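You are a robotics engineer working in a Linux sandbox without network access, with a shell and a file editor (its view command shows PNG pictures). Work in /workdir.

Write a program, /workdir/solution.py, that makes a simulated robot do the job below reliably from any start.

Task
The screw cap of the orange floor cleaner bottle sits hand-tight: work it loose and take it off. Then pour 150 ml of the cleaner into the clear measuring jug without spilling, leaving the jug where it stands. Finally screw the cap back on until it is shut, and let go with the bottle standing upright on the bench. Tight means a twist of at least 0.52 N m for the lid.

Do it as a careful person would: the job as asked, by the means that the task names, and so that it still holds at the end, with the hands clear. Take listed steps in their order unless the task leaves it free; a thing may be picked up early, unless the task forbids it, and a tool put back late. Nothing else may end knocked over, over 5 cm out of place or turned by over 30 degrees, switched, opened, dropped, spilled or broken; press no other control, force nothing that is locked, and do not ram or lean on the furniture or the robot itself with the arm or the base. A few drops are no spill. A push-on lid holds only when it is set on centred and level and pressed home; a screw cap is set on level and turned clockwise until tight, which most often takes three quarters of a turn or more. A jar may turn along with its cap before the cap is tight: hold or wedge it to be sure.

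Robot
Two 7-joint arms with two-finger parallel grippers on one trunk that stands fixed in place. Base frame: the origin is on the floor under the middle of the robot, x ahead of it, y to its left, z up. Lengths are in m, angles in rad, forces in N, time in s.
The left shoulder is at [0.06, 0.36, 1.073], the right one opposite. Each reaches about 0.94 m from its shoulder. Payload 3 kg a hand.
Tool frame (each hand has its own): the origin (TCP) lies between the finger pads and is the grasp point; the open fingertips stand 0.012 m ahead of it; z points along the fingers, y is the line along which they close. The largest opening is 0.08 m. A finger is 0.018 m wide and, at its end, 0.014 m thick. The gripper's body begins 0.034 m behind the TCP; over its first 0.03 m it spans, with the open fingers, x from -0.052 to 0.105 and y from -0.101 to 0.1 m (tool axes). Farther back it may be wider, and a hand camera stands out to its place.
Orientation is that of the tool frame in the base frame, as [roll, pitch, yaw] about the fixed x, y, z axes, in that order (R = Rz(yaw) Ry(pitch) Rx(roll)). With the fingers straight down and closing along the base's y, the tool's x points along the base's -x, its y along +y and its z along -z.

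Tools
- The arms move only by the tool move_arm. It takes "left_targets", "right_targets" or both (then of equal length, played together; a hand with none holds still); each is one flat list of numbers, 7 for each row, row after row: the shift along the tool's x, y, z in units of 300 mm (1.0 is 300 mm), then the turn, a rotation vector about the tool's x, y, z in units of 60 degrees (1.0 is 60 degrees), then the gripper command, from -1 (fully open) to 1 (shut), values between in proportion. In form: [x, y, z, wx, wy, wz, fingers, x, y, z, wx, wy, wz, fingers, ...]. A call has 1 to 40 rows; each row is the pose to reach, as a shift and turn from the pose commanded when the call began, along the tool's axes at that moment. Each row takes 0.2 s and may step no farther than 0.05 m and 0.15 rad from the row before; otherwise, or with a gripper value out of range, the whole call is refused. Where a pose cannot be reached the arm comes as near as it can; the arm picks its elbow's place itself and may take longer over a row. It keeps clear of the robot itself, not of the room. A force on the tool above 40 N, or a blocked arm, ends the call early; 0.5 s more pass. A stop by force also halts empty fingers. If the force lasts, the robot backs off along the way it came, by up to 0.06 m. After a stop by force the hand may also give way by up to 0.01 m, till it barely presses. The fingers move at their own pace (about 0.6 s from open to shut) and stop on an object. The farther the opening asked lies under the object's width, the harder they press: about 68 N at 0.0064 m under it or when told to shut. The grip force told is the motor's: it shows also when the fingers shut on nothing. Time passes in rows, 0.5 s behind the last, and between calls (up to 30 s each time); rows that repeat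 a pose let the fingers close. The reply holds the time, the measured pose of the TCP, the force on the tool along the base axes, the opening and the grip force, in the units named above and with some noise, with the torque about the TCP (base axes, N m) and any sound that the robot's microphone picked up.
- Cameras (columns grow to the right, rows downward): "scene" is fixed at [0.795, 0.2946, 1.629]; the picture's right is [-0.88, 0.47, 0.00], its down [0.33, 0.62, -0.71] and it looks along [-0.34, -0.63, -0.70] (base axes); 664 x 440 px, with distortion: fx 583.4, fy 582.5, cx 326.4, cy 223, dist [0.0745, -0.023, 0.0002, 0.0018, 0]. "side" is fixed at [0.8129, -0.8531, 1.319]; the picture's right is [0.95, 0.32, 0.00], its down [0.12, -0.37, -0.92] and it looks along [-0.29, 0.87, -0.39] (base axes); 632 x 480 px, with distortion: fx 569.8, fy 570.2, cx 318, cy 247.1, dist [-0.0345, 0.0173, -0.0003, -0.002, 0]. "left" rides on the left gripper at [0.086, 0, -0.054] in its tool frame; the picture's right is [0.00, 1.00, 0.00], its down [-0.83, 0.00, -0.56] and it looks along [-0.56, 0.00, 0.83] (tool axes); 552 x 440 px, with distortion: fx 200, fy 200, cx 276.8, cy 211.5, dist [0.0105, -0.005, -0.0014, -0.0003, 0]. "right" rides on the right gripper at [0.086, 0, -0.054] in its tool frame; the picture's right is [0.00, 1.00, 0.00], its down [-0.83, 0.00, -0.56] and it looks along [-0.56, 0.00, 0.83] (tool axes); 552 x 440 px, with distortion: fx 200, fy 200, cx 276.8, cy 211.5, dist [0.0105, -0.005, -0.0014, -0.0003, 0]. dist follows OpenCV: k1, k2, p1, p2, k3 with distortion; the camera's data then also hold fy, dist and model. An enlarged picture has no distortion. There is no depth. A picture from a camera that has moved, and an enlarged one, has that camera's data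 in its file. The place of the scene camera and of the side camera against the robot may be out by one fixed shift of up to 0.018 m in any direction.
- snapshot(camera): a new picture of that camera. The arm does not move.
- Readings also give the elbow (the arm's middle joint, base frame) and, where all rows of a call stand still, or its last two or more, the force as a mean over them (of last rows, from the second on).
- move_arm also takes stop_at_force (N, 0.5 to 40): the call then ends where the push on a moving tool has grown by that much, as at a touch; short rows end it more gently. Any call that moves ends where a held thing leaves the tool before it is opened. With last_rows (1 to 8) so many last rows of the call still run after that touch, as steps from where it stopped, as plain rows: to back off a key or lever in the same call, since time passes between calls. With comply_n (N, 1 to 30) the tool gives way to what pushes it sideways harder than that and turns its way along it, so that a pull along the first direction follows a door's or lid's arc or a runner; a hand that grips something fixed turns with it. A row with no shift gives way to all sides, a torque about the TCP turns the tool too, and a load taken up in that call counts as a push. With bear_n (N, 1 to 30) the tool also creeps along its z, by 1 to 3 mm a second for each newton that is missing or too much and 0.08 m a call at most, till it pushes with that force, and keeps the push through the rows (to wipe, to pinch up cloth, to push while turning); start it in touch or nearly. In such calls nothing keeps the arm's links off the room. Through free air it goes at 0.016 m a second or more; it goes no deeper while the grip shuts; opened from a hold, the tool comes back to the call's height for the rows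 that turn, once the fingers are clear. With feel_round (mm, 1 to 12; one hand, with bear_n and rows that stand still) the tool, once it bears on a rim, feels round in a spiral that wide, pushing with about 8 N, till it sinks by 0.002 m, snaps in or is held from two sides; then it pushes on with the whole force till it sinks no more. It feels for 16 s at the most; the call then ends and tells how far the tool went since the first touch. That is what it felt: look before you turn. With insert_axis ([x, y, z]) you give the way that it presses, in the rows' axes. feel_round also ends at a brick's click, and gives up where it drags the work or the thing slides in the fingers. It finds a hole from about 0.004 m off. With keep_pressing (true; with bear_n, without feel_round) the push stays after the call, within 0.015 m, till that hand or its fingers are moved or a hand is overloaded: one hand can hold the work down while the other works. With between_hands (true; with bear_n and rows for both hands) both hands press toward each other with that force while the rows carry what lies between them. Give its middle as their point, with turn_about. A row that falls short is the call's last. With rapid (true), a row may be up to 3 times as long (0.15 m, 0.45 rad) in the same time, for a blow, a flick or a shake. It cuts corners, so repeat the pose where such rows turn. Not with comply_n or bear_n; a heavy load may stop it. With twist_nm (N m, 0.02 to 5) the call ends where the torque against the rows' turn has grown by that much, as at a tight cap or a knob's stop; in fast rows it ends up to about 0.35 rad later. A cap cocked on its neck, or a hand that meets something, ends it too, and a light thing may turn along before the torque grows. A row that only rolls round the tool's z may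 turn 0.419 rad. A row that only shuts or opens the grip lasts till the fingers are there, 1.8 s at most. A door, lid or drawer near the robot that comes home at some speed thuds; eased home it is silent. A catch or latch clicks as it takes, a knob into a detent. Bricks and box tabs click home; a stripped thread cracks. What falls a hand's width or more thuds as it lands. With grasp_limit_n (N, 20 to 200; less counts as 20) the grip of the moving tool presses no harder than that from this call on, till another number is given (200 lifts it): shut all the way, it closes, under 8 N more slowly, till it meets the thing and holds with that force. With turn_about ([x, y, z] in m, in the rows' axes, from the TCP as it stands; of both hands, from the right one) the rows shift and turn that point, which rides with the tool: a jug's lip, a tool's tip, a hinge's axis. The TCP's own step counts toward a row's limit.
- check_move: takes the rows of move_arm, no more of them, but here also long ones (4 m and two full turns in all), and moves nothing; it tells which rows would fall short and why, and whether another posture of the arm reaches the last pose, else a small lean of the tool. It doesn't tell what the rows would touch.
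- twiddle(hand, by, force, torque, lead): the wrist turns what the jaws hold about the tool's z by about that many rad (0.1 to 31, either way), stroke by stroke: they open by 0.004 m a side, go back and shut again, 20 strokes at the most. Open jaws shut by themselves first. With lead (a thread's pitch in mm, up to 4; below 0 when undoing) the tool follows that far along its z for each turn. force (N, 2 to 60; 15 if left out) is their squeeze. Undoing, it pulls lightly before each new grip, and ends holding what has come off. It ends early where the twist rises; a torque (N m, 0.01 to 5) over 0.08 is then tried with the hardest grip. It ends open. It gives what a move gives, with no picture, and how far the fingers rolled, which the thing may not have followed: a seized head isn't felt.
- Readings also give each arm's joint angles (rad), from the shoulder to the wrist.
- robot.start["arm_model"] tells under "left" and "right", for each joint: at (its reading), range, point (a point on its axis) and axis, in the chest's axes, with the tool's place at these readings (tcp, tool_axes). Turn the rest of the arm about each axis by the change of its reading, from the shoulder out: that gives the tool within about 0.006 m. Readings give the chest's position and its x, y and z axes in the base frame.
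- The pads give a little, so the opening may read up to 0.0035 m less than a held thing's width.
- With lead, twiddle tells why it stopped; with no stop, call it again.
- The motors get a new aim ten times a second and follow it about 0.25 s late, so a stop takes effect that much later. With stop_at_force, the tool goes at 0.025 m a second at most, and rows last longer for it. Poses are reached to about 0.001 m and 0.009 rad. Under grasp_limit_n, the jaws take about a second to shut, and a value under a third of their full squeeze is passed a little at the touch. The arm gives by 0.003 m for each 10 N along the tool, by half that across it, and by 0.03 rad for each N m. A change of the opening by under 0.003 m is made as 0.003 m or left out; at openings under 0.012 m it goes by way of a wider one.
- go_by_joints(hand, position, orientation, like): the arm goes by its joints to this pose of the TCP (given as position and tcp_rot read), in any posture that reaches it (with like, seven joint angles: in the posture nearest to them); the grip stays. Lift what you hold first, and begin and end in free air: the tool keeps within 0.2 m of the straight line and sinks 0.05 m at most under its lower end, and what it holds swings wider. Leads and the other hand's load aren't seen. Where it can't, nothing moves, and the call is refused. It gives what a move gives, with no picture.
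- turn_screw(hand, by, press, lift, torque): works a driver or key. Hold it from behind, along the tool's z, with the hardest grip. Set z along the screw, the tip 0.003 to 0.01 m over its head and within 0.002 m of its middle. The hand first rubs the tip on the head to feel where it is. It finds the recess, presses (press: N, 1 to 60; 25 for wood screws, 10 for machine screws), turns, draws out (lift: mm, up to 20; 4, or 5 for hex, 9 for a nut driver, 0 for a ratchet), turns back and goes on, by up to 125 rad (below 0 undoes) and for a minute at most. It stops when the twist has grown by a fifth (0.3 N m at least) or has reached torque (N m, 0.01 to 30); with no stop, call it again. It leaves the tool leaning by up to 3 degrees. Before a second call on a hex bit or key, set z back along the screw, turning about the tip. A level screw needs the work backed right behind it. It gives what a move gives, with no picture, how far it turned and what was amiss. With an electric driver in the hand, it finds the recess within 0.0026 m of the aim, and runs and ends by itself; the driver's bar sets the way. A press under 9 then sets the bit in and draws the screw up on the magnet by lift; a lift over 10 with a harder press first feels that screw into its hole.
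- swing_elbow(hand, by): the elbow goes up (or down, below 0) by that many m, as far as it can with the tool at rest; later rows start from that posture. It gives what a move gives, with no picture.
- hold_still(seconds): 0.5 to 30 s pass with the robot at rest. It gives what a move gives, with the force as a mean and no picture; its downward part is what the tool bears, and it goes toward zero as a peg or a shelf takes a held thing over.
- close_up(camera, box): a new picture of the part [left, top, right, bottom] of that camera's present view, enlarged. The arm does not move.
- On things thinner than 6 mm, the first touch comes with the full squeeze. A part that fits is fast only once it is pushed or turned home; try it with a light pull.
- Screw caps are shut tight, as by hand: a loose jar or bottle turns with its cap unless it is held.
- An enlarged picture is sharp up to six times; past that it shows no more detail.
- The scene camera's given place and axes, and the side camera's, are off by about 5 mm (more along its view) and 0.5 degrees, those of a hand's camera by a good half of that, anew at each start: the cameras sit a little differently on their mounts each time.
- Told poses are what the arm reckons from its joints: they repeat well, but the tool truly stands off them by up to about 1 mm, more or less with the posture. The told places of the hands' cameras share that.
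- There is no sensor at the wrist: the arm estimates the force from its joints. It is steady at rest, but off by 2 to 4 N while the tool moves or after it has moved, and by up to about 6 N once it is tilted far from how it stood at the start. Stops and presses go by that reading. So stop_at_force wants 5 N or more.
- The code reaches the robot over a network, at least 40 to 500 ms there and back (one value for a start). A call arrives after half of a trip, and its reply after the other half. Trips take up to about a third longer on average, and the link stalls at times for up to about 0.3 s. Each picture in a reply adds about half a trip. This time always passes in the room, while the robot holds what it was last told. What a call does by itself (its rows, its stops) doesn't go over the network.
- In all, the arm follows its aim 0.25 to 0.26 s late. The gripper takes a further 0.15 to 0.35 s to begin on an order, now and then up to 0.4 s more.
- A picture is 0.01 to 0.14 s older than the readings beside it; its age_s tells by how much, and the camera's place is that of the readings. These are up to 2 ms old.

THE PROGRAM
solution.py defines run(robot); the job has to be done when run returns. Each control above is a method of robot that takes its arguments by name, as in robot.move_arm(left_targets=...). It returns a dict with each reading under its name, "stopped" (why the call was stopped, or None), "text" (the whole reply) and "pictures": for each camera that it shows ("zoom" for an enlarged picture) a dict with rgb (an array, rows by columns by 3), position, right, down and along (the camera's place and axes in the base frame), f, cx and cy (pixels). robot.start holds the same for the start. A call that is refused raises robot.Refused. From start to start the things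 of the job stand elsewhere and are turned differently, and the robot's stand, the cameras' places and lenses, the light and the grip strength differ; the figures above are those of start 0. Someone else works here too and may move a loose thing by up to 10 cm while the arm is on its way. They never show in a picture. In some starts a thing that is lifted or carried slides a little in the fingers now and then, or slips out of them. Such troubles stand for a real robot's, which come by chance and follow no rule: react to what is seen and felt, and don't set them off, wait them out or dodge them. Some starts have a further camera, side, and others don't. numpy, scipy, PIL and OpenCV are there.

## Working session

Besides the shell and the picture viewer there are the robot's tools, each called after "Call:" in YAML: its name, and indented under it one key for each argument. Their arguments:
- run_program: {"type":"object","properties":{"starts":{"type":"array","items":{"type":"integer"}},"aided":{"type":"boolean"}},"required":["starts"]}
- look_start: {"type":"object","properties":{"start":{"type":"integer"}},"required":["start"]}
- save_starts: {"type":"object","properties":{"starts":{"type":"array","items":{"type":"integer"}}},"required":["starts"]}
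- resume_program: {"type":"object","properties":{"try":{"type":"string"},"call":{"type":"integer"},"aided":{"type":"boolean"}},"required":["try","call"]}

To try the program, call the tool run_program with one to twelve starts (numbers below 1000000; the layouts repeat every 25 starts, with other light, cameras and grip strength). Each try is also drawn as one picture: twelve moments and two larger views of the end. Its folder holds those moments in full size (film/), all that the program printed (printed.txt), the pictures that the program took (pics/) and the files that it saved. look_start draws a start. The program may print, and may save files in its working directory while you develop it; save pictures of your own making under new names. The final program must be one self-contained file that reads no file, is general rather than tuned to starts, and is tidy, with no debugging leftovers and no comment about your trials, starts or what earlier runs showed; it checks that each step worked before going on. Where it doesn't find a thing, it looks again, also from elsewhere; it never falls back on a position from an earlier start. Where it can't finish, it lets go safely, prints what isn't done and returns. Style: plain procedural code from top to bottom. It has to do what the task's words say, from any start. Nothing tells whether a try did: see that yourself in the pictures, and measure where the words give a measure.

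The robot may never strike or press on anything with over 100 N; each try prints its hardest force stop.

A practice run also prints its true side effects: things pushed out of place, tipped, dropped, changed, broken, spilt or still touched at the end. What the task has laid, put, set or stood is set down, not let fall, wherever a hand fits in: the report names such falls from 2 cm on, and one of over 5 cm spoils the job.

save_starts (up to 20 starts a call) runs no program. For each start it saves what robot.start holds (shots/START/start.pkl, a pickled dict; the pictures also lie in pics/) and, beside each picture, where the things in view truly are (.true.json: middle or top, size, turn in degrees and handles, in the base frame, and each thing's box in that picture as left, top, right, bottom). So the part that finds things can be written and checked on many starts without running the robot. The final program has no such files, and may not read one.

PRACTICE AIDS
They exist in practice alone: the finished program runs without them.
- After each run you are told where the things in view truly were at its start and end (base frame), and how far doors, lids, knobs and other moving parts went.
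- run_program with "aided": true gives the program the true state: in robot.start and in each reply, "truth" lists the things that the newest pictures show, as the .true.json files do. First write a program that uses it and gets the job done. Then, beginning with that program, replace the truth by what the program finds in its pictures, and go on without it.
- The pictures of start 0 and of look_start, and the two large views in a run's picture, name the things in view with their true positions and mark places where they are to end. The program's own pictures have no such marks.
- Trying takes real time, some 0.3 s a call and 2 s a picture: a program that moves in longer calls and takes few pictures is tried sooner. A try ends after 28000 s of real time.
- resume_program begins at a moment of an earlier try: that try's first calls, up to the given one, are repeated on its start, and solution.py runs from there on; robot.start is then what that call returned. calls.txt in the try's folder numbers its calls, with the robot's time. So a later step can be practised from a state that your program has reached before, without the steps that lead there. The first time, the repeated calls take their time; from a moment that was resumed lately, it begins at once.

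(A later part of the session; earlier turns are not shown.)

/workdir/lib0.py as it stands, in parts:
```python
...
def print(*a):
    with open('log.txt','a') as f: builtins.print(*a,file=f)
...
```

```bash
cd /workdir; cat src/c_see.py src/d_find.py
```

```text
# ---------------------------------------------------------------- pictures

def project(view, points):
    ray = np.asarray(points, float) - view["position"]
    depth = np.maximum(ray @ view["axes"][:, 2], 0.01)
    return view["centre"] + view["f"] * (ray @ view["axes"][:, :2]) / depth[..., None]


def remounted(view, error):
    """The view from a camera that sits off its told place by a shift and a turn, in its own axes."""
    return dict(view, position=view["position"] + view["axes"] @ error[:3], axes=view["axes"] @ turn(error[3:]))


def as_view(picture):
    return dict(position=np.array(picture["position"]), f=picture["f"], centre=np.array([picture["cx"], picture["cy"]]),
                axes=np.array([picture["right"], picture["down"], picture["along"]]).T)


def learn_camera(robot, hand):
    """Note the camera's lens and mount, and its colour cast on the grey bench under it."""
    picture = robot.snapshot(camera=hand)["pictures"][hand]
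    view = as_view(picture)
    size = np.array(picture["rgb"].shape[1::-1])
    bench = np.clip(project(view, grid([0.73, view["position"][1]], [0.07, 0.22], 0.01)), 0, size - 1).astype(int)
    position, axes = chain(inverse(AIM[hand]), (view["position"], view["axes"]))
    CAMERA[hand] = dict(view, position=position, axes=axes, size=size, error=np.zeros(6),
                        white=np.median(picture["rgb"][bench[:, 1], bench[:, 0]], axis=0).astype(np.float32))


def look(robot, hand, point=None, radius=None):
    """A picture of the hand's camera: all of its view, or enlarged to radius around point."""
    camera = CAMERA[hand]
    middle = half = camera["size"] / 2
    if point is not None:
        local = AIM[hand][1].T @ (point - AIM[hand][0])
        depth = max((local - camera["position"]) @ camera["axes"][:, 2], 0.05)
        half = half * np.clip(camera["f"] * radius / depth / half[1], 1 / 6, 1)
        middle = np.clip(project(camera, local), half, camera["size"] - half)
    reply = robot.close_up(camera=hand, box=np.round(np.r_[middle - half, middle + half]).astype(int).tolist())
    picture = reply["pictures"]["zoom"]
    note(reply, hand)  #DEV
    colour = cv2.GaussianBlur(picture["rgb"].astype(np.float32), (0, 0), 1) / camera["white"]
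    return remounted(dict(as_view(picture), colour=colour), camera["error"])


def grid(middle, span, step):
    """Places on the bench up to span from middle."""
    xs, ys = (np.arange(-s, s + step / 2, step) for s in np.broadcast_to(span, 2))
    return np.stack(np.meshgrid(middle[0] + xs, middle[1] + ys, [BENCH_Z]), -1).reshape(-1, 3)


def sample(image, pixels, outside=0.0):
    """The image's values between its pixels."""
    flat = pixels.reshape(-1, 2).T[::-1]
    return map_coordinates(image, flat, order=1, cval=outside).reshape(pixels.shape[:-1])


def without_hand(view, hand):
    """The view with the palm and the camera of that hand blanked out."""
    blank = np.zeros(view["colour"].shape[:2], np.uint8)
    corners = np.array(list(np.ndindex(2, 2, 2))) * 2 - 1
    for middle, half in (([0.0, 0.0, -0.07], [0.03, 0.103, 0.036]), ([0.075, 0.0, -0.06], [0.032, 0.018, 0.022])):
        pixels = project(view, (middle + corners * half) @ AIM[hand][1].T + AIM[hand][0])
        cv2.fillConvexPoly(blank, cv2.convexHull(pixels.astype(np.int32)), 1)
    return dict(view, colour=np.where(blank[..., None], np.nan, view["colour"]))


def orangeness(view):
    """Near 0.7 on the bottle and its cap, under 0.4 on cardboard and floor, 0 on what is grey or pink."""
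    red, green, blue = np.moveaxis(view["colour"], -1, 0) + 0.02
    return np.clip(np.log(red / green) - 2 * np.maximum(np.log(blue / green), 0), 0, 0.7)


# ---------------------------------------------------------------- outlines

def rings(profile):
    """A solid as a stack of rings."""
    angle = np.linspace(0, 2 * np.pi, 48, endpoint=False)
    z, a, b, power = np.asarray(profile, float).T[..., None]
    size = (np.abs(np.cos(angle)) ** power + np.abs(np.sin(angle)) ** power) ** (-1 / power)
    return np.stack([a * size * np.cos(angle), b * size * np.sin(angle), z + 0 * size], -1)


OPEN_BOTTLE = rings(BODY_PROFILE + NECK_PROFILE)
CAP = rings(CAP_PROFILE)
LYING_CAP = (CAP - CAP_H / 2 * UP) @ turn([0.0, DOWN, 0.0]).T + 0.0192 * UP
SHUT_BOTTLE = np.concatenate([rings(BODY_PROFILE), CAP[:1] * 0.87 + CAP_SEAT_Z * UP, CAP + CAP_SEAT_Z * UP])


def outline(view, solid):
    """Marks on the solid's outline in the view, each between two of its points, with outward normals."""
    height, width = view["colour"].shape[:2]
    flat = project(view, solid.reshape(-1, 3))
    count = solid.shape[1]
    cover = np.zeros((height, width), np.uint8)
    sides = []
    for first in range(0, len(flat) - count, count):
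        hull = first + cv2.convexHull(flat[first:first + 2 * count].astype(np.float32), returnPoints=False)[:, 0]
        cv2.fillConvexPoly(cover, np.round(flat[hull] * 16).astype(np.int32), 1, shift=4)
        sides.append(np.c_[hull, np.roll(hull, -1)])
    sides = np.concatenate(sides)
    along = flat[sides[:, 1]] - flat[sides[:, 0]]
    length = np.linalg.norm(along, axis=1) + 1e-9
    marks = np.minimum(np.ceil(length / 5), 80).astype(int)
    side = np.repeat(np.arange(len(sides)), marks)
    share = np.concatenate([(np.arange(n) + 0.5) / n for n in marks])[:, None]
    normal = (along[side] / length[side, None]) @ [[0, -1], [1, 0]]
    pixel = flat[sides[side, 0]] + share * along[side]
    free = sample(cover.astype(np.float32), pixel + 2 * normal, outside=1.0) < 0.5
    return sides[side[free]], share[free], normal[free], np.minimum(length / marks, 5)[side[free]]


def marks_on(solid, sides, share):
    points = solid.reshape(-1, 3)
    return (1 - share) * points[sides[:, 0]] + share * points[sides[:, 1]]


def steepest_drop(image, pixel, normal, reach):
    """How far along each normal the image drops most steeply, and by how much."""
    steps = np.arange(-np.ceil(reach) - 3, np.ceil(reach) + 4)
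    profile = sample(image, pixel[:, None] + steps[:, None] * normal[:, None], outside=np.nan)
    drop = np.nan_to_num(profile[:, :-4] - profile[:, 4:])
    best = 1 + np.argmax(drop[:, 1:-1] * (1 - 0.3 * (steps[3:-3] / steps[-3]) ** 2), axis=1)
    before, peak, after = (drop[np.arange(len(best)), best + k] for k in (-1, 0, 1))
    fine = np.clip(0.5 * (after - before) / np.maximum(2 * peak - before - after, 1e-6), -1, 1)
    return steps[2:-2][best] + fine, peak


def fit_outline(views, images, scene, guess, spread, reach, least_drop=0.12):
    """Fit values so that a solid's outline lies where the images drop.

    scene(values, view) gives the view as corrected and the solid. spread is how far each value may
    plausibly lie from its guess, reach how far off the outline may be at first (m).
    Gives the values and the share of the outline that was confirmed.
    """
    guess, spread = np.array(guess, float), np.maximum(spread, 1e-7)
    values = guess.copy()
    for reach in np.geomspace(reach, 0.0015, 7):
        found = []
        for view, image in zip(views, images):
            seen, solid = scene(values, view)
            sides, share, normal, length = outline(seen, solid)
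            points = marks_on(solid, sides, share)
            pixel = project(seen, points)
            size = np.linalg.norm(points - seen["position"], axis=1) / seen["f"]
            offset, drop = steepest_drop(image, pixel, normal, max(reach / np.median(np.r_[size, 0.001]), 2.5))
            length = length * np.isfinite(sample(image, pixel + 3 * normal) + sample(image, pixel - 3 * normal))
            found.append((view, sides, share, normal, pixel + offset[:, None] * normal, size, length, drop))
        size, length, drop = (np.concatenate([part[k] for part in found]) for k in (5, 6, 7))
        if ((drop > least_drop) & (length > 0)).sum() < 10:
            return guess, 0.0

        def misfit(trial):
            gaps = []
            for view, sides, share, normal, target, *_ in found:
                seen, solid = scene(trial, view)
                gaps.append(((project(seen, marks_on(solid, sides, share)) - target) * normal).sum(1))
            return np.concatenate(gaps) * size

        slope = np.stack([misfit(values + 0.01 * step) for step in np.diag(spread)], 1)
        slope = (slope - misfit(values)[:, None]) / 0.01
        slack = np.maximum(reach / 3, size)
        for _ in range(5):
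            gap = misfit(values)
            weight = (drop > least_drop) * length / 20 / (slack ** 2 + gap ** 2)
            values += spread * np.linalg.solve(slope.T @ (weight[:, None] * slope) + np.eye(len(values)),
                                               (guess - values) / spread - slope.T @ (weight * gap))
    confirmed = (drop > least_drop) & (np.abs(misfit(values)) < 2 * slack)
    return values, float(length[confirmed].sum() / length.sum())


def fit_pose(views, solid, pose, shift, swing, reach, pivot=(0.0, 0.0, 0.0), mount=0.0):
    """Fit the pose of an orange solid, which may be off by shift and by swing about pivot, in its own axes.

    mount lets the camera's place be fitted too. Gives the pose, the share of the outline that was
    confirmed, and the camera's error.
    """
    def posed(values):
        spin = turn(values[3:6])
        return chain(pose, (values[:3] + pivot - spin @ pivot, spin))

    def scene(values, view):
        position, axes = posed(values)
        return remounted(view, values[6:]), solid @ axes.T + position

    spread = np.r_[np.broadcast_to(shift, 3), np.broadcast_to(swing, 3), mount * np.repeat([0.003, 0.004], 3)]
    values, share = fit_outline(views, [orangeness(view) for view in views], scene, np.zeros(12), spread, reach)
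    return posed(values), share, values[6:]


# ---------------------------------------------------------------- the things in a picture

def front_edge(view):
    """The x where the yellow floor gives way to the grey bench."""
    xs = np.arange(0.45, 0.76, 0.002)
    red, _, blue = np.moveaxis(view["colour"], -1, 0) + 0.02
    yellow = [np.median(sample(1 - blue / red, project(view, grid([x, -0.15], [0, 0.3], 0.01)))) for x in xs]
    return float(xs[2:-2][np.argmax(np.subtract(yellow[:-4], yellow[4:]))])


def spot_jug(view, places, slack):
    """Of the places, the one where faint edges best follow a jug's rim, foot and sides; and how well."""
    grey = np.log(view["colour"].mean(2) + 0.05)
    slope = (cv2.Sobel(grey, -1, 1, 0) + 1j * cv2.Sobel(grey, -1, 0, 1)) ** 2
    blur = max(1.2, slack * view["f"] / np.linalg.norm(places.mean(0) - view["position"]))
    cos, sin, power = (cv2.GaussianBlur(part, (0, 0), blur) for part in (slope.real, slope.imag, np.abs(slope)))
    power += 2 * np.percentile(power, 30)
    power[cv2.dilate(orangeness(view), np.ones((5, 5))) > 0.25] = np.inf

    angle = np.linspace(0, 2 * np.pi, 32, endpoint=False)
    circle = np.c_[np.cos(angle), np.sin(angle), 0 * angle]
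    foot, rim = JUG_FOOT_R * circle, JUG_RIM_R * circle + JUG_H * UP
    points = [places[:, None] + foot, places[:, None] + rim]
    tangents = [np.broadcast_to(np.cross(UP, circle), points[0].shape)] * 2
    eye = view["position"] - places
    cone = JUG_FOOT_R + (JUG_RIM_R - JUG_FOOT_R) * eye[:, 2] / JUG_H
    spread = np.arccos(np.minimum(cone / (np.hypot(eye[:, 0], eye[:, 1]) + 1e-6), 1))
    for side in (-spread, spread):
        bearing = np.arctan2(eye[:, 1], eye[:, 0]) + side
        out = np.c_[np.cos(bearing), np.sin(bearing), 0 * bearing][:, None]
        rise = (JUG_RIM_R - JUG_FOOT_R) * out + JUG_H * UP
        points.append(places[:, None] + JUG_FOOT_R * out + np.linspace(0.05, 0.95, 12)[:, None] * rise)
        tangents.append(np.broadcast_to(rise / JUG_H, points[-1].shape))
    points, tangents = np.concatenate(points, 1), np.concatenate(tangents, 1)
    pixels = project(view, points)
    way = 2 * np.angle((project(view, points + 0.001 * tangents) - pixels) @ [1, 1j])
    score = -(sample(cos / power, pixels) * np.cos(way) + sample(sin / power, pixels) * np.sin(way)).mean(1)
    return places[score.argmax()], float(score.max())


def spot_bottle(view, places):
    """Of the places, the one where orange fills a standing bottle's middle and ends at its cap; and how well."""
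    orange = np.clip((orangeness(view) - 0.35) / 0.25, 0, 1)
    inside = sample(orange, project(view, places[:, None] + np.linspace(0.01, 0.245, 24)[:, None] * UP))
    top = places + (CAP_SEAT_Z + CAP_H / 2) * UP
    sight = top - view["position"]
    across = np.cross(sight, UP)
    beyond = np.cross(across, sight)
    across, beyond = (v / (np.linalg.norm(v, axis=1, keepdims=True) + 1e-9) for v in (across, beyond))
    around = top[:, None] + 0.031 * np.stack([across, -across, beyond], 1)
    cap = top[:, None] + 0.012 * np.stack([across, -across, beyond], 1)
    score = (0.3 * inside[:, :16].mean(1) + 0.4 * inside[:, 16:].mean(1)
             + 0.3 * (sample(orange, project(view, cap)) - sample(orange, project(view, around))).mean(1))
    return places[score.argmax()], float(score.max())


def spot_cap(view, places):
    """Of the places, the one where a patch of orange has the cap's size; and how well."""
    orange = np.clip((orangeness(view) - 0.3) / 0.25, 0, 1)
    angle = np.linspace(0, 2 * np.pi, 12, endpoint=False)
    circle = np.c_[np.cos(angle), np.sin(angle), 0 * angle] @ view["axes"].T
    middle = places[:, None] + 0.014 * UP
    inner, rim, around = (sample(orange, project(view, middle + radius * circle)) for radius in (0.011, 0.0165, 0.029))
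    score = (np.maximum(inner, rim) - around).mean(1)
    return places[score.argmax()], float(score.max())


def is_hollow(view, place):
    """Whether the cap standing at place shows its dark inner wall instead of its top."""
    top = above(place, CAP_H)
    bearings = heading_of(top - view["position"]) + np.linspace(-0.9, 0.9, 9)
    far_side = np.array([ahead(bearing) for bearing in bearings])
    inside = top + np.linspace(0.003, 0.012, 6)[:, None, None] * far_side
    rim = top + 0.018 * np.r_[far_side, -far_side]
    inside, rim = (np.median(sample(view["colour"][..., 0], project(view, points))) for points in (inside, rim))
    log("hollow", inside / rim)  #DEV
    return inside < 0.78 * rim


def fit_standing(view, solid, guesses, reach):
    """The best fit of a thing that stands on the bench, from any of the guessed poses."""
    fits = [fit_pose([view], solid, guess, [reach, reach, 0.002], [0, 0, 0.5], reach) for guess in guesses]
    pose, share, _ = max(fits, key=lambda fit: fit[1])
    return upright(pose[0], (yaw_of(pose) + np.pi / 2) % np.pi - np.pi / 2), share


def liquid(jug, depth):
    top = JUG_FLOOR_R + JUG_TAPER * depth
    return rings([(0, JUG_FLOOR_R, JUG_FLOOR_R, 2), (depth, top, top, 2)]) + jug + JUG_FLOOR_Z * UP


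def millilitres(depth):
    flare = JUG_TAPER * depth
    return 1e6 * np.pi * depth * (JUG_FLOOR_R ** 2 + JUG_FLOOR_R * flare + flare ** 2 / 3)


def read_jug(view, empty, jug):
    """How much the jug holds (ml), by what has grown dark since the picture of it empty."""
    dark = np.log((empty["colour"][..., 0] + 0.02) / (view["colour"][..., 0] + 0.02))
    dark = np.clip(dark - np.median(dark), 0, 0.6)
    blue = np.log((view["colour"][..., 2] + 0.02) / (empty["colour"][..., 2] + 0.02))
    wet = (dark > 0.25) & (dark + blue - np.median(blue) > 0.1)
    depths = np.arange(0.0, 0.05, 0.002)
    areas = []
    for depth in depths:
        cover = np.zeros(dark.shape, np.uint8)
        cv2.fillConvexPoly(cover, cv2.convexHull(project(view, liquid(jug, depth).reshape(-1, 3)).astype(np.int32)), 1)
        areas.append((cover.sum(), dark[cover > 0].sum() - 0.25 * cover.sum(), wet[cover > 0].sum()))
    area, gain, wet_area = np.array(areas, float).T
    if wet_area[-1] < 0.5 * area[0] and gain.max() < 0.1 * area[0]:
        return 25 * wet_area[-1] / area[0]
    guess = [*jug, max(depths[gain.argmax()], 0.004)]
    values, share = fit_outline([view], [dark], lambda values, view: (view, liquid(values[:3], values[3])),
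                                guess, [0.008, 0.008, 0.004, 0.008], 0.006)
    log("level", guess[3], values[:3] - jug, values[3], share, millilitres(values[3]))  #DEV
    return millilitres(max(values[3], 0.002))
```

```bash
cd /workdir; ls runs | tail -30; sed -n 1,110p runs/043_start91/log.txt | cut -c1-200
```

```text
040_start36
040_start37
040_start4
040_start43
040_start50
040_start55
040_start68
041_start50
042_start34
042_start4
042_start50
042_start55
042_start56
042_start57
042_start61
042_start63
042_start70
042_start74
043_start76
043_start77
043_start78
043_start83
043_start85
043_start87
043_start89
043_start91
043_start92
043_start94
043_start96
043_start97
L t=0 p=[0.5467, 0.2124, 1.2105] F=[0.0, 0.0, 0.0] Tz=0.00 w=0.0800 q=[0.2, -0.2, 0.1, 1.9, 0.0, 1.4, 0.3] 
R t=0 p=[0.5163, -0.2353, 1.157] F=[0.0, 0.0, 0.0] Tz=0.00 w=0.0800 q=[0.1, -0.3, 0.1, 2.1, 0.0, 1.3, 0.2] 
R t=1 p=[0.5999, -0.2508, 1.1997] F=[-2.4, -0.9, -1.3] Tz=0.18 w=0.0800 q=[0.1, -0.1, 0.1, 1.9, -0.0, 1.2, 0.2] 
L t=3 p=[0.6002, 0.2201, 1.2003] F=[-1.8, -1.8, -1.4] Tz=-0.09 w=0.0800 q=[0.2, -0.1, 0.1, 1.9, -0.0, 1.2, 0.3] 
# 1 edge 0.604
R t=4 p=[0.6, -0.2489, 1.1998] F=[-2.3, -1.4, -1.7] Tz=0.26 w=0.0800 q=[0.1, -0.1, 0.1, 1.9, -0.0, 1.2, 0.2] 
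# 2 jug? [0.829, -0.19, 0.76] 0.5639
# 3 jug [0.834, -0.191, 0.76] 0.6552 OFF [-1.1, -3.5]
# 4 bottle? [0.77, 0.034, 0.76] 0.9999
# 5 bottle [0.7739, 0.0329, 0.76] -0.3691 0.8558 OFF [-1.1, 2.9, 0.0] yaw -0 tilt 0.0/0
R t=6 p=[0.5998, -0.2505, 1.2008] F=[-2.1, -1.2, -1.3] Tz=0.24 w=0.0800 q=[0.1, -0.1, 0.1, 1.9, -0.0, 1.2, 0.2] 
R t=9 p=[0.5499, -0.3503, 1.1199] F=[1.3, 0.4, 0.4] Tz=0.00 w=0.0800 q=[0.3, -0.3, 0.1, 2.6, -1.8, 1.2, -0.8] 
L t=11 p=[0.75, 0.0441, 1.101] F=[-1.2, -0.1, -1.0] Tz=-0.08 w=0.0800 q=[0.3, 0.5, 0.2, 1.4, -0.1, 1.0, 0.1] 
L t=12 p=[0.75, 0.0442, 1.0951] F=[-0.2, 0.6, -1.3] Tz=-0.06 w=0.0800 q=[0.3, 0.5, 0.2, 1.4, -0.1, 0.9, 0.1] 
# 6 bottle [0.7758, 0.0308, 0.76] -0.3807 0.9036 OFF [0.8, 0.8, 0.0] yaw -1 tilt 0.0/0
L t=14 p=[0.7628, 0.0365, 1.0472] F=[-0.5, -1.5, -0.8] Tz=-0.05 w=0.0800 q=[0.3, 0.6, 0.2, 1.4, -0.1, 0.9, 0.1] 
# 7 bottle [0.7764, 0.0303, 0.76] -0.3675 0.8915 OFF [1.4, 0.3, 0.0] yaw -0 tilt 0.0/0
L t=17 p=[0.776, 0.0302, 1.0013] F=[-0.5, -0.1, -0.4] Tz=-0.01 w=0.0800 q=[0.3, 0.7, 0.2, 1.4, -0.1, 0.8, 0.1] 
# 8 bottle [0.7763, 0.0302, 0.76] -0.3654 0.8003 OFF [1.3, 0.2, 0.0] yaw 0 tilt 0.0/0
L t=20 p=[0.776, 0.0298, 1.0012] F=[-1.0, -0.4, -1.3] Tz=0.03 w=0.0387 q=[0.3, 0.7, 0.2, 1.4, -0.1, 0.8, 0.1] 
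L t=21 p=[0.7759, 0.0302, 1.014] F=[-0.4, 0.7, -7.0] Tz=-0.16 w=0.0387 q=[0.3, 0.7, 0.2, 1.3, -0.1, 0.8, 0.1] 
L t=24 p=[0.7766, 0.1078, 1.0182] F=[-1.1, -3.4, 2.9] Tz=0.01 w=0.0385 q=[0.2, 0.6, 0.2, 1.5, -0.1, 0.8, -0.1] 
L t=27 p=[0.6895, 0.1104, 1.0152] F=[2.0, 1.9, 5.2] Tz=0.01 w=0.0384 q=[0.2, 0.3, 0.2, 1.9, -0.1, 0.6, 0.0] 
L t=28 p=[0.6884, 0.107, 1.0152] F=[-0.1, -1.6, 5.2] Tz=-0.16 w=0.0385 q=[0.3, 0.3, 0.1, 1.9, -0.2, 0.7, 0.4] 
L t=30 p=[0.6887, 0.1074, 1.0155] F=[-0.6, -1.5, 0.1] Tz=-0.14 w=0.0384 q=[0.3, 0.3, 0.1, 1.9, -0.2, 0.7, 0.4] stopped in row 4 (left hand): the force on the tool changed by as much as was asked; the 
L t=32 p=[0.6879, 0.1075, 1.0155] F=[-0.8, -1.2, -1.6] Tz=-0.11 w=0.0800 q=[0.3, 0.3, 0.1, 1.9, -0.2, 0.7, 0.4] 
# 9 bottle [0.7632, 0.1227, 0.76] 0.0626 0.8468 OFF [0.2, 0.7, 0.0] yaw -1 tilt 0.0/0
# 9 ODD rub
L t=33 p=[0.6882, 0.1073, 1.0072] F=[-1.3, -0.4, -0.2] Tz=-0.07 w=0.0800 q=[0.3, 0.3, 0.1, 1.9, -0.2, 0.6, 0.4] 
L t=35 p=[0.6885, 0.1083, 1.0253] F=[-1.0, -0.4, -2.0] Tz=-0.07 w=0.0800 q=[0.3, 0.3, 0.1, 1.9, -0.2, 0.7, 0.4] 
# 10 bottle [0.7632, 0.1228, 0.76] 0.0398 0.8546 OFF [0.2, 0.8, 0.0] yaw -3 tilt 0.0/0
# 10 ODD rub
L t=38 p=[0.6888, 0.1081, 1.0072] F=[-0.1, -1.4, 0.1] Tz=0.03 w=0.0800 q=[0.3, 0.3, 0.1, 1.9, -0.2, 0.6, 0.4] 
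L t=40 p=[0.6885, 0.1068, 1.0258] F=[-0.7, -0.3, -1.1] Tz=-0.10 w=0.0800 q=[0.3, 0.3, 0.1, 1.9, -0.2, 0.7, 0.4] 
# 11 bottle [0.7542, 0.1217, 0.76] 0.0947 0.4737 OFF [-8.8, -0.3, 0.0] yaw 0 tilt 0.0/0
# 11 ODD rub
L t=42 p=[0.6885, 0.1067, 1.0078] F=[-0.1, -1.4, -0.5] Tz=-0.01 w=0.0800 q=[0.3, 0.3, 0.1, 1.9, -0.2, 0.7, 0.4] 
L t=44 p=[0.6888, 0.1082, 1.0252] F=[-0.6, -1.2, -2.9] Tz=-0.03 w=0.0800 q=[0.3, 0.3, 0.1, 1.9, -0.2, 0.7, 0.4] 
# 12 bottle [0.7633, 0.1229, 0.76] 0.0443 0.8898 OFF [0.3, 0.9, 0.0] yaw -2 tilt 0.0/0
# 12 ODD rub
L t=47 p=[0.6888, 0.1079, 1.0077] F=[-0.9, -0.7, 0.1] Tz=-0.07 w=0.0800 q=[0.3, 0.3, 0.1, 1.9, -0.2, 0.7, 0.4] 
L t=48 p=[0.6885, 0.1073, 1.0254] F=[-1.8, -0.9, -2.6] Tz=-0.11 w=0.0800 q=[0.3, 0.3, 0.1, 1.9, -0.2, 0.7, 0.4] 
# 13 bottle [0.7632, 0.1229, 0.76] 0.0515 0.8712 OFF [0.2, 0.9, 0.0] yaw -2 tilt 0.0/0
# 13 ODD rub
L t=51 p=[0.6886, 0.1074, 1.0073] F=[-0.3, -0.2, 0.6] Tz=-0.13 w=0.0800 q=[0.3, 0.3, 0.1, 1.9, -0.2, 0.7, 0.4] 
L t=53 p=[0.6882, 0.1074, 1.0258] F=[-0.9, -0.5, -2.5] Tz=-0.20 w=0.0800 q=[0.3, 0.3, 0.1, 1.9, -0.2, 0.7, 0.4] 
L t=55 p=[0.6658, 0.1098, 1.1093] F=[0.6, -0.2, -2.5] Tz=-0.16 w=0.0800 q=[0.3, 0.2, 0.1, 1.9, -0.1, 0.9, 0.4] 
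# 14 bottle [0.7631, 0.1233, 0.76] 0.0661 0.8619 OFF [0.1, 1.3, 0.0] yaw -1 tilt 0.0/0
L t=57 p=[0.7632, 0.1225, 1.0994] F=[-1.7, -1.2, -2.2] Tz=0.08 w=0.0800 q=[0.3, 0.7, 0.1, 1.0, -0.1, 1.5, 0.0] 
L t=57 p=[0.7627, 0.1237, 1.0913] F=[-1.0, -1.4, -0.3] Tz=0.11 w=0.0800 q=[0.2, 0.7, 0.1, 1.0, -0.1, 1.4, 0.0] 
# 15 bottle [0.7624, 0.1236, 0.76] 0.0695 0.9224 OFF [-0.6, 1.6, 0.0] yaw -1 tilt 0.0/0
L t=58 p=[0.7625, 0.1236, 1.0459] F=[-0.8, -0.9, -0.2] Tz=-0.15 w=0.0800 q=[0.2, 0.7, 0.1, 1.2, -0.1, 1.3, 0.0] 
# 16 bottle [0.7626, 0.1237, 0.76] 0.0682 0.9177 OFF [-0.4, 1.7, 0.0] yaw -1 tilt 0.0/0
L t=61 p=[0.7626, 0.1236, 1.0003] F=[-0.9, -0.5, 0.1] Tz=-0.13 w=0.0800 q=[0.2, 0.7, 0.1, 1.2, -0.1, 1.2, 0.0] 
# 17 bottle [0.7625, 0.1237, 0.76] 0.0584 0.8688 OFF [-0.5, 1.7, 0.0] yaw -2 tilt 0.0/0
L t=65 p=[0.7624, 0.1232, 1.0005] F=[-1.1, -0.9, 0.1] Tz=-0.13 w=0.0386 q=[0.2, 0.7, 0.1, 1.2, -0.1, 1.2, 0.0] 
L t=66 p=[0.7634, 0.1244, 1.0155] F=[-0.6, -1.2, -1.6] Tz=-0.21 w=0.0400 q=[0.2, 0.7, 0.1, 1.2, -0.1, 1.2, 0.0] 
L t=67 p=[0.7626, 0.1228, 1.0155] F=[0.0, 0.6, 1.3] Tz=-0.22 w=0.0384 q=[0.2, 0.7, 0.1, 1.2, -0.1, 1.2, 0.0] 
L t=69 p=[0.6898, 0.1095, 1.017] F=[2.8, 2.6, 5.2] Tz=-0.01 w=0.0385 q=[0.3, 0.4, 0.1, 1.6, -0.1, 1.1, 0.1] 
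L t=70 p=[0.6894, 0.1081, 1.0166] F=[1.7, 1.9, 12.5] Tz=-0.04 w=0.0386 q=[0.3, 0.4, 0.2, 1.6, -0.1, 1.1, 0.0] 
L t=72 p=[0.6886, 0.1071, 1.0166] F=[-0.1, -0.3, -3.4] Tz=-0.10 w=0.0387 q=[0.2, 0.4, 0.2, 1.6, -0.1, 1.1, 0.0] stopped in row 4 (left hand): the force on the tool changed by as much as was asked; the
L t=74 p=[0.6887, 0.1067, 1.0167] F=[-0.3, -1.1, -2.9] Tz=-0.12 w=0.0796 q=[0.3, 0.4, 0.2, 1.6, -0.1, 1.1, 0.0] 
# 18 bottle [0.7314, 0.1122, 0.76] 0.0458 0.9104 OFF [-0.6, 0.2, 0.0] yaw -2 tilt 0.0/0
# 18 ODD rub
L t=76 p=[0.6872, 0.1073, 1.0084] F=[-0.3, -1.1, -0.2] Tz=-0.15 w=0.0796 q=[0.2, 0.5, 0.2, 1.6, -0.1, 1.1, 0.0] 
L t=78 p=[0.6885, 0.1069, 1.0264] F=[-1.2, -0.6, -2.0] Tz=-0.18 w=0.0796 q=[0.2, 0.4, 0.2, 1.6, -0.0, 1.1, 0.0] 
# 19 bottle [0.7314, 0.1124, 0.76] 0.0523 0.9025 OFF [-0.6, 0.4, 0.0] yaw -2 tilt 0.0/0
# 19 ODD rub
L t=80 p=[0.6885, 0.1071, 1.0083] F=[-0.6, -1.8, 0.6] Tz=-0.09 w=0.0796 q=[0.2, 0.5, 0.2, 1.6, -0.1, 1.1, 0.0] 
L t=82 p=[0.689, 0.1067, 1.0269] F=[-0.4, -1.0, -2.2] Tz=-0.18 w=0.0796 q=[0.2, 0.4, 0.2, 1.6, -0.0, 1.1, 0.0] 
# 20 bottle [0.7313, 0.1125, 0.76] 0.0469 0.9318 OFF [-0.7, 0.5, 0.0] yaw -2 tilt 0.0/0
# 20 ODD rub
L t=85 p=[0.6892, 0.1068, 1.0086] F=[-0.9, -2.0, 0.7] Tz=-0.03 w=0.0796 q=[0.2, 0.5, 0.2, 1.6, -0.1, 1.1, 0.0] 
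L t=86 p=[0.6887, 0.1071, 1.0265] F=[-1.3, -0.6, -2.1] Tz=-0.25 w=0.0796 q=[0.2, 0.4, 0.2, 1.6, -0.0, 1.1, 0.0] 
# 21 bottle [0.7313, 0.1126, 0.76] 0.0507 0.91 OFF [-0.7, 0.6, 0.0] yaw -2 tilt 0.0/0
# 21 ODD rub
L t=89 p=[0.6884, 0.1071, 1.0086] F=[-0.6, 0.1, 0.0] Tz=-0.08 w=0.0796 q=[0.2, 0.5, 0.2, 1.6, -0.1, 1.1, 0.0] 
L t=91 p=[0.6883, 0.1074, 1.0269] F=[-0.3, -0.8, -3.3] Tz=-0.04 w=0.0796 q=[0.2, 0.4, 0.2, 1.6, -0.0, 1.1, 0.0] 
# 22 bottle [0.7312, 0.1125, 0.76] 0.0458 0.912 OFF [-0.8, 0.5, 0.0] yaw -2 tilt 0.0/0
# 22 ODD rub
L t=93 p=[0.6883, 0.1071, 1.0086] F=[-0.8, -1.6, 0.0] Tz=0.06 w=0.0796 q=[0.2, 0.5, 0.2, 1.6, -0.1, 1.1, 0.0] 
L t=95 p=[0.6882, 0.107, 1.0266] F=[-0.1, -2.5, -2.2] Tz=-0.08 w=0.0796 q=[0.2, 0.4, 0.2, 1.6, -0.0, 1.1, 0.0] 
L t=97 p=[0.6891, 0.1086, 1.1068] F=[-0.7, -1.7, -2.3] Tz=-0.14 w=0.0796 q=[0.2, 0.4, 0.2, 1.4, -0.0, 1.3, 0.0] 
# 23 bottle [0.7309, 0.1128, 0.76] 0.0666 0.9116 OFF [-1.1, 0.8, 0.0] yaw -1 tilt 0.0/0
L t=98 p=[0.7307, 0.113, 1.1006] F=[-1.5, -0.8, -2.3] Tz=-0.07 w=0.0796 q=[0.3, 0.5, 0.1, 1.2, -0.1, 1.4, 0.0] 
L t=99 p=[0.731, 0.1126, 1.0907] F=[-0.1, -1.7, 0.5] Tz=-0.01 w=0.0796 q=[0.3, 0.5, 0.1, 1.2, -0.1, 1.4, 0.0] 
# 24 bottle [0.7316, 0.1129, 0.76] 0.0749 0.8933 OFF [-0.4, 0.9, 0.0] yaw -1 tilt 0.0/0
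L t=100 p=[0.7321, 0.1134, 1.0463] F=[-1.4, -0.9, 0.1] Tz=-0.08 w=0.0796 q=[0.2, 0.6, 0.1, 1.3, -0.1, 1.3, 0.0] 
# 25 bottle [0.7316, 0.1127, 0.76] 0.0715 0.9272 OFF [-0.4, 0.7, 0.0] yaw -1 tilt 0.0/0
L t=103 p=[0.7313, 0.1128, 1.0006] F=[0.0, -1.9, -0.4] Tz=-0.03 w=0.0796 q=[0.2, 0.6, 0.1, 1.4, -0.1, 1.2, 0.0] 
# 26 bottle [0.7318, 0.1127, 0.76] 0.064 0.8752 OFF [-0.2, 0.7, 0.0] yaw -1 tilt 0.0/0
L t=107 p=[0.7312, 0.1125, 1.0008] F=[0.0, -2.1, -0.5] Tz=-0.06 w=0.0384 q=[0.2, 0.6, 0.1, 1.4, -0.1, 1.2, 0.0] 
L t=108 p=[0.731, 0.113, 1.0134] F=[-0.4, -0.8, -6.4] Tz=-0.15 w=0.0384 q=[0.2, 0.6, 0.1, 1.4, -0.1, 1.2, 0.0] 
L t=108 p=[0.7319, 0.1123, 1.0138] F=[0.8, -1.4, -6.4] Tz=-0.12 w=0.0384 q=[0.2, 0.6, 0.1, 1.4, -0.1, 1.2, 0.0] 
L t=110 p=[0.6875, 0.1081, 1.0138] F=[2.1, -0.6, -4.7] Tz=-0.16 w=0.0384 q=[0.3, 0.4, 0.2, 1.6, -0.1, 1.1, 0.1] 
L t=111 p=[0.6889, 0.1092, 1.0135] F=[-1.7, -1.1, -5.5] Tz=-0.04 w=0.0384 q=[0.2, 0.4, 0.2, 1.6, -0.1, 1.1, 0.0] 
L t=113 p=[0.6889, 0.1087, 1.0009] F=[-0.9, -1.2, -4.2] Tz=-0.04 w=0.0384 q=[0.2, 0.5, 0.2, 1.6, -0.1, 1.1, 0.0] stopped in row 10 (left hand): the force on the tool changed by as much as was asked; t
L t=115 p=[0.6884, 0.1093, 1.001] F=[0.1, -1.6, -1.2] Tz=-0.06 w=0.0796 q=[0.2, 0.5, 0.2, 1.6, -0.1, 1.1, 0.0] 
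# 27 bottle [0.6888, 0.1098, 0.76] 0.0031 0.881 OFF [-0.2, 0.8, 0.0] yaw -2 tilt 0.0/0
L t=117 p=[0.6884, 0.1094, 1.081] F=[0.6, -2.9, -3.3] Tz=-0.08 w=0.0796 q=[0.2, 0.4, 0.2, 1.5, -0.1, 1.2, 0.0] 
# 28 bottle [0.6888, 0.1099, 0.76] 0.017 0.9087 OFF [-0.2, 0.9, 0.0] yaw -1 tilt 0.0/0
L t=122 p=[0.6895, 0.1092, 1.0702] F=[-1.0, -1.2, -0.6] Tz=0.03 w=0.0796 q=[0.4, 0.4, -0.0, 1.5, 0.0, 1.2, 1.6] 
# 29 bottle [0.6874, 0.1076, 0.76] 0.039 0.936 OFF [-1.6, -1.4, 0.0] yaw 0 tilt 0.0/0
R t=126 p=[0.4944, 0.101, 1.0114] F=[-1.7, -0.2, 3.0] Tz=0.09 w=0.0800 q=[0.7, 0.3, 0.4, 2.2, -2.1, 1.4, -0.6] 
R t=128 p=[0.5848, 0.1023, 0.8595] F=[-0.3, 0.9, 2.7] Tz=-0.12 w=0.0800 q=[0.7, 0.8, 0.3, 1.9, -2.3, 1.4, -0.5] 
# 30 bottle [0.6874, 0.1076, 0.76] 0.0337 0.9509 OFF [-1.6, -1.4, 0.0] yaw -0 tilt 0.0/0
R t=132 p=[0.6657, 0.1065, 0.8593] F=[-1.9, 0.4, 0.9] Tz=0.08 w=0.0800 q=[0.6, 0.9, 0.2, 1.7, -2.4, 1.3, -0.5] 
# 31 bottle [0.6876, 0.1076, 0.76] 0.0599 0.8651 OFF [-1.4, -1.4, 0.0] yaw 1 tilt 0.0/0
R t=134 p=[0.6654, 0.1069, 0.8595] F=[-1.9, 1.0, 0.9] Tz=0.08 w=0.0582 q=[0.6, 0.9, 0.2, 1.7, -2.4, 1.3, -0.5] 
L t=135 p=[0.6875, 0.108, 1.0698] F=[0.1, 1.3, -1.3] Tz=-0.02 w=0.0796 q=[0.4, 0.4, -0.0, 1.5, 0.0, 1.2, 1.6] 
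```

```bash
cd /workdir; cat > /tmp/fz.py <<'E'
import re,glob,numpy as np
for f in sorted(glob.glob('runs/04[0-3]_*/log.txt')+glob.glob('runs/03[6-9]_*/log.txt')):
    L=open(f).read().split('\n')
    rows=[]
    for l in L:
        if l.startswith('R') and rows and 'w=0.05' in l: break
        m=re.match(r'L t=(\d+) p=(\[.*?\]) F=(\[.*?\]) Tz=\S+ w=(\S+)',l)
        if m: rows.append((eval(m[2]),eval(m[3]),float(m[4])))
    seqs=[];cur=[]
    for p,F,w in rows:
        if w<0.05: cur.append(F)
        elif cur: seqs.append(cur);cur=[]
    print(f[5:-8], ' | '.join(' '.join('%.1f'%(F[2]-s[0][2]) for F in s[1:]) + ' (%.1f)'%max([np.linalg.norm(np.subtract(a,b)) for a,b in zip(s[1:-2],s[2:-1])]+[0]) for s in seqs))
E
python3 /tmp/fz.py
```

```text
036_start15  (0.0) |  (0.0)
037_start15  (0.0) | 0.7 (0.0) | -0.2 (0.0) | 0.9 (0.0)
038_start15  (0.0)
039_start15 -6.3 -6.4 -6.4 -5.6 -4.2 (1.6)
039_start16 -3.6 -4.4 -4.3 -3.6 -1.4 (1.7)
039_start17 -5.5 -5.4 -6.0 -4.2 -1.9 (1.9)
039_start19 -5.6 -5.3 -6.3 -6.3 -3.6 (2.6) | -7.8 -7.8 -7.8 -6.9 -3.6 (2.3)
039_start2 -5.3 -7.0 -4.1 -5.7 -3.7 (2.9) | -7.0 -7.1 -5.5 -5.3 -5.2 (2.5)
039_start23 -4.8 -5.0 -3.3 -4.6 -2.8 (1.8) | -3.5 -3.2 -2.7 -3.7 -2.0 (1.1)
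039_start3 -4.1 -4.0 -5.2 -5.7 -1.9 (2.0)
039_start4 -6.0 -6.1 -4.0 -4.3 -2.7 (2.8)
040_start31 -5.0 -6.1 -5.3 -5.5 -2.9 (1.6)
040_start32 -6.9 0.5 -2.0 0.9 -3.0 (7.6) | -7.8 -3.2 -5.8 -5.9 -3.9 (4.7)
040_start34 -3.1 -3.1 -4.1 -3.1 -2.8 (2.5)
040_start36 -8.2 -7.7 -6.4 -6.3 -3.6 (2.0)
040_start37 -8.5 -8.5 -6.0 -5.6 -2.1 (2.6)
040_start4 -6.9 -6.8 -4.7 -4.9 -3.3 (3.2)
040_start43 -3.8 -3.5 -3.5 -3.2 -1.1 (2.7)
040_start50 -6.2 1.9 5.7 9.2 -1.4 (8.5) | -4.9 -4.5 -4.9 -4.7 -2.1 (2.5)
040_start55 -4.8 -3.6 -4.0 -4.3 -1.7 (2.4) | -4.8 -4.7 -3.0 -4.8 -1.9 (2.0)
040_start68 -6.7 -6.4 -4.5 -3.9 -2.6 (2.2)
041_start50 
042_start34 -3.8 -3.0 -4.9 -3.5 -3.4 (2.3)
042_start4 -6.9 -6.6 -4.2 -4.6 -3.7 (3.0)
042_start50 -6.1 -6.3 -6.5 -5.5 -3.9 (1.5)
042_start55 -4.5 -4.7 -3.5 -4.2 -2.0 (2.0) | -7.0 -7.4 -6.5 -7.6 -4.7 (1.2)
042_start56 -5.9 -5.8 -5.7 -4.4 -1.8 (1.9)
042_start57 -7.7 -6.2 -6.4 -6.9 -3.2 (2.0)
042_start61 -4.7 -5.4 0.1 5.3 -0.6 (5.6)
042_start63 -5.8 -5.5 -4.3 -4.8 -0.5 (2.7)
042_start70 -3.9 -4.0 -4.4 -4.7 -2.7 (1.4)
042_start74 -5.3 -6.2 -6.9 -3.6 -4.3 (4.5)
043_start76 -4.9 -5.1 -4.8 -4.2 -3.3 (1.5)
043_start77 -4.2 -4.4 -3.7 -4.0 -0.9 (2.7) | -5.5 -5.1 -4.5 -3.7 -2.3 (2.2)
043_start78 -5.6 -5.3 -6.2 -5.7 -4.1 (2.1)
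043_start83 -6.9 -6.4 -6.1 -6.0 -2.6 (2.3)
043_start85 -5.7 -5.5 -5.2 -4.6 -2.9 (2.4)
043_start87 -4.2 -5.4 -5.0 -4.6 -3.8 (1.8)
043_start89 -6.0 -4.9 -4.4 -4.4 -2.0 (2.8)
043_start91 -5.7 4.2 6.5 6.5 1.4 (10.7) | -1.7 1.2 5.1 12.4 -3.5 (7.4) | -5.9 -5.9 -4.2 -5.0 -3.7 (3.9)
043_start92 -4.5 -4.1 -4.5 -2.7 -1.6 (2.6)
043_start94 -3.8 -5.2 -4.3 -4.0 -2.9 (2.8) | -4.2 -4.5 -4.9 -5.4 -2.7 (0.5)
043_start96 -5.3 -2.9 -4.1 -4.3 -1.8 (2.4)
043_start97 -7.4 -7.9 -10.1 -6.6 -4.6 (4.0) | -6.4 -6.5 -5.6 -4.7 -2.1 (2.2)
```

```bash
cd /workdir; grep -n -B6 -A8 "ODD dip" runs/043_start85/log.txt | cut -c1-230; grep -l "ODD dip" runs/*/log.txt
```

```text
252-L t=403 p=[0.689, 0.1004, 1.0458] F=[0.2, -0.5, 1.7] Tz=0.16 w=0.0800 q=[0.1, 0.5, 0.4, 1.5, -0.2, 1.2, -0.1] 
253-L t=405 p=[0.6897, 0.0997, 1.0059] F=[0.5, -0.2, 1.6] Tz=0.01 w=0.0800 q=[0.1, 0.5, 0.4, 1.6, -0.2, 1.1, -0.1] 
254-L t=436 p=[0.6898, 0.1019, 1.0032] F=[2.4, 0.4, 1.5] Tz=-0.23 w=0.0595 q=[0.1, 0.5, 0.4, 1.6, -0.2, 1.1, -0.7] the twist at the wrist rose to the torque asked for EXTRA {'fingers rolled': 4.451, 'strokes': 4}
255-L t=436 p=[0.6898, 0.1019, 1.0032] F=[2.5, 0.3, 1.5] Tz=-0.23 w=0.0595 q=[0.1, 0.5, 0.4, 1.6, -0.2, 1.1, -0.7] 
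256-L t=438 p=[0.6905, 0.1012, 1.0031] F=[1.2, 1.6, 17.0] Tz=-0.28 w=0.0595 q=[0.1, 0.5, 0.4, 1.6, -0.2, 1.1, -0.7] 
257-L t=440 p=[0.6897, 0.1018, 1.0052] F=[0.1, 1.1, -1.7] Tz=0.01 w=0.0597 q=[0.1, 0.5, 0.4, 1.6, -0.2, 1.1, -0.7] stopped in row 8 (left hand): the force on the tool changed by as much as was asked; the commanded pose now li
258:# 103 ODD dip
259-L t=442 p=[0.6898, 0.1003, 1.0031] F=[-0.7, 0.6, 0.4] Tz=0.04 w=0.0597 q=[0.1, 0.5, 0.4, 1.6, -0.2, 1.1, -0.7] stopped in row 6 (left hand): the force on the tool changed by as much as was asked; the commanded pose now li
260-L t=444 p=[0.6892, 0.1017, 1.008] F=[0.2, -0.1, -2.4] Tz=-0.13 w=0.0597 q=[0.1, 0.5, 0.4, 1.6, -0.2, 1.1, -0.7] stopped in row 6 (left hand): the force on the tool changed by as much as was asked; the commanded pose now li
261:# 103 ODD dip
262-L t=446 p=[0.6897, 0.0995, 1.0037] F=[-1.0, -0.2, 2.9] Tz=-0.06 w=0.0569 q=[0.1, 0.5, 0.4, 1.6, -0.2, 1.1, -0.7] stopped in row 8 (left hand): the force on the tool changed by as much as was asked; the commanded pose now li
263-L t=448 p=[0.6888, 0.1, 1.0082] F=[0.0, 0.2, -1.2] Tz=-0.11 w=0.0567 q=[0.1, 0.5, 0.4, 1.6, -0.2, 1.1, -0.7] stopped in row 6 (left hand): the force on the tool changed by as much as was asked; the commanded pose now li
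264:# 103 ODD dip
265-L t=451 p=[0.6885, 0.0992, 1.0702] F=[0.3, -0.6, -1.2] Tz=-0.06 w=0.0569 q=[0.1, 0.4, 0.4, 1.5, -0.2, 1.2, -0.7] 
266-L t=452 p=[0.689, 0.1002, 1.07] F=[-0.1, -1.3, -1.1] Tz=-0.08 w=0.0798 q=[0.1, 0.4, 0.4, 1.5, -0.2, 1.2, -0.7] 
267-L t=455 p=[0.6888, 0.1001, 1.0702] F=[-0.2, -1.1, 1.9] Tz=-0.06 w=0.0798 q=[0.1, 0.4, 0.3, 1.5, -0.1, 1.2, -0.0] 
268-R t=456 p=[0.6745, 0.1005, 0.8666] F=[0.4, -0.9, -2.4] Tz=0.40 w=0.0795 q=[0.6, 0.9, 0.2, 1.7, -2.4, 1.2, -0.5] 
269-R t=458 p=[0.6745, 0.1007, 0.8666] F=[0.7, -2.3, -1.3] Tz=0.61 w=0.0583 q=[0.6, 0.9, 0.2, 1.7, -2.4, 1.2, -0.5] 
270-L t=462 p=[0.6889, 0.1006, 1.0692] F=[-0.6, -0.5, -0.5] Tz=-0.04 w=0.0798 q=[0.3, 0.4, 0.1, 1.5, -0.0, 1.2, 1.6] 
271-L t=469 p=[0.6888, 0.1008, 1.0704] F=[0.1, 0.4, 0.5] Tz=-0.05 w=0.0798 q=[0.1, 0.4, 0.4, 1.5, -0.2, 1.2, -0.7] 
272-# 105 onneck [0.6979, 0.0997, 0.9884] 0.6468 OFF [-0.1, 0.7, 0.4] yaw 88 tilt 0.0/1
runs/043_start85/log.txt
runs/043_start91/log.txt
```

```bash
cd /workdir; cat runs/041_start50/log.txt | cut -c1-230 | head -40; grep -n -B8 -A3 TROUBLE runs/040_start50/log.txt | cut -c1-230
```

```text
L t=521 p=[0.6862, 0.0971, 1.0035] F=[2.5, -3.8, -1.6] Tz=0.05 w=0.0591 q=[-0.1, 0.5, 0.6, 1.6, -0.3, 1.1, -1.0] the twist at the wrist rose to the torque asked for EXTRA {'fingers rolled': 4.695, 'strokes': 4}
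R t=521 p=[0.668, 0.101, 0.8624] F=[-2.7, 1.1, 8.5] Tz=0.30 w=0.0594 q=[0.6, 0.9, 0.2, 1.7, -2.3, 1.3, -0.6] the twist at the wrist rose to the torque asked for EXTRA {'fingers rolled': 4.695, 'strokes': 4}
L t=525 p=[0.6857, 0.0972, 0.9936] F=[0.3, -1.8, -0.3] Tz=0.07 w=0.0594 q=[-0.1, 0.6, 0.6, 1.6, -0.3, 1.1, -1.0] 
L t=531 p=[0.686, 0.0967, 1.0334] F=[-0.2, -0.8, -1.2] Tz=-0.11 w=0.0594 q=[-0.1, 0.5, 0.6, 1.6, -0.3, 1.2, -1.0] 
L t=534 p=[0.686, 0.0968, 1.0334] F=[-0.1, -0.8, -1.2] Tz=-0.13 w=0.0801 q=[-0.1, 0.5, 0.6, 1.6, -0.3, 1.2, -1.0] 
L t=536 p=[0.686, 0.0968, 1.0333] F=[-0.1, -0.9, -1.2] Tz=-0.12 w=0.0801 q=[-0.1, 0.5, 0.6, 1.6, -0.3, 1.2, -1.0] 
269-L t=478 p=[0.6866, 0.0992, 1.07] F=[0.6, -2.2, -2.1] Tz=0.04 w=0.0801 q=[0.1, 0.4, 0.3, 1.5, -0.1, 1.2, 1.7] 
270-L t=485 p=[0.6861, 0.0986, 1.0698] F=[1.3, -0.4, -1.6] Tz=-0.01 w=0.0801 q=[-0.2, 0.5, 0.7, 1.5, -0.3, 1.3, -0.6] 
271-# 104 onneck [0.6859, 0.0992, 0.9913] 0.6563 OFF [-0.1, 0.2, 0.3] yaw -1 tilt 0.0/0
272-L t=487 p=[0.6861, 0.0994, 1.0467] F=[1.0, -1.8, -0.5] Tz=0.07 w=0.0801 q=[-0.1, 0.5, 0.6, 1.5, -0.3, 1.2, -0.0] 
273-L t=490 p=[0.6851, 0.0986, 1.0051] F=[0.2, -0.5, 0.0] Tz=0.00 w=0.0801 q=[-0.1, 0.5, 0.6, 1.6, -0.3, 1.1, -0.0] 
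274-L t=521 p=[0.6861, 0.0972, 1.0037] F=[2.5, -3.8, -1.6] Tz=0.05 w=0.0591 q=[-0.1, 0.5, 0.6, 1.6, -0.3, 1.1, -1.0] the twist at the wrist rose to the torque asked for EXTRA {'fingers rolled': 4.695, 'strokes': 4}
275-L t=522 p=[0.6861, 0.0972, 1.0037] F=[2.5, -3.8, -1.5] Tz=0.06 w=0.0591 q=[-0.1, 0.5, 0.6, 1.6, -0.3, 1.1, -1.0] 
276-L t=523 p=[0.6857, 0.0997, 1.0255] F=[0.2, -1.2, -1.3] Tz=-0.16 w=0.0594 q=[-0.1, 0.5, 0.6, 1.6, -0.3, 1.1, -1.0] stopped in row 5 (left hand): the force on the tool passed its limit at 54 N (the readings are from after the 
277:# 104 TROUBLE the left hand met something on its way
278-L t=525 p=[0.6851, 0.0992, 1.0235] F=[0.4, -1.6, -0.7] Tz=0.00 w=0.0801 q=[-0.1, 0.5, 0.6, 1.6, -0.3, 1.1, -1.0] 
279-L t=526 p=[0.6851, 0.0988, 1.16] F=[1.3, -1.3, -2.5] Tz=-0.18 w=0.0801 q=[-0.1, 0.5, 0.6, 1.3, -0.3, 1.5, -1.0] 
280-L t=529 p=[0.7054, 0.3202, 1.1201] F=[1.7, -0.4, -3.8] Tz=0.07 w=0.0801 q=[-0.7, 0.3, 0.7, 1.7, 0.4, 1.2, -1.7] 
```

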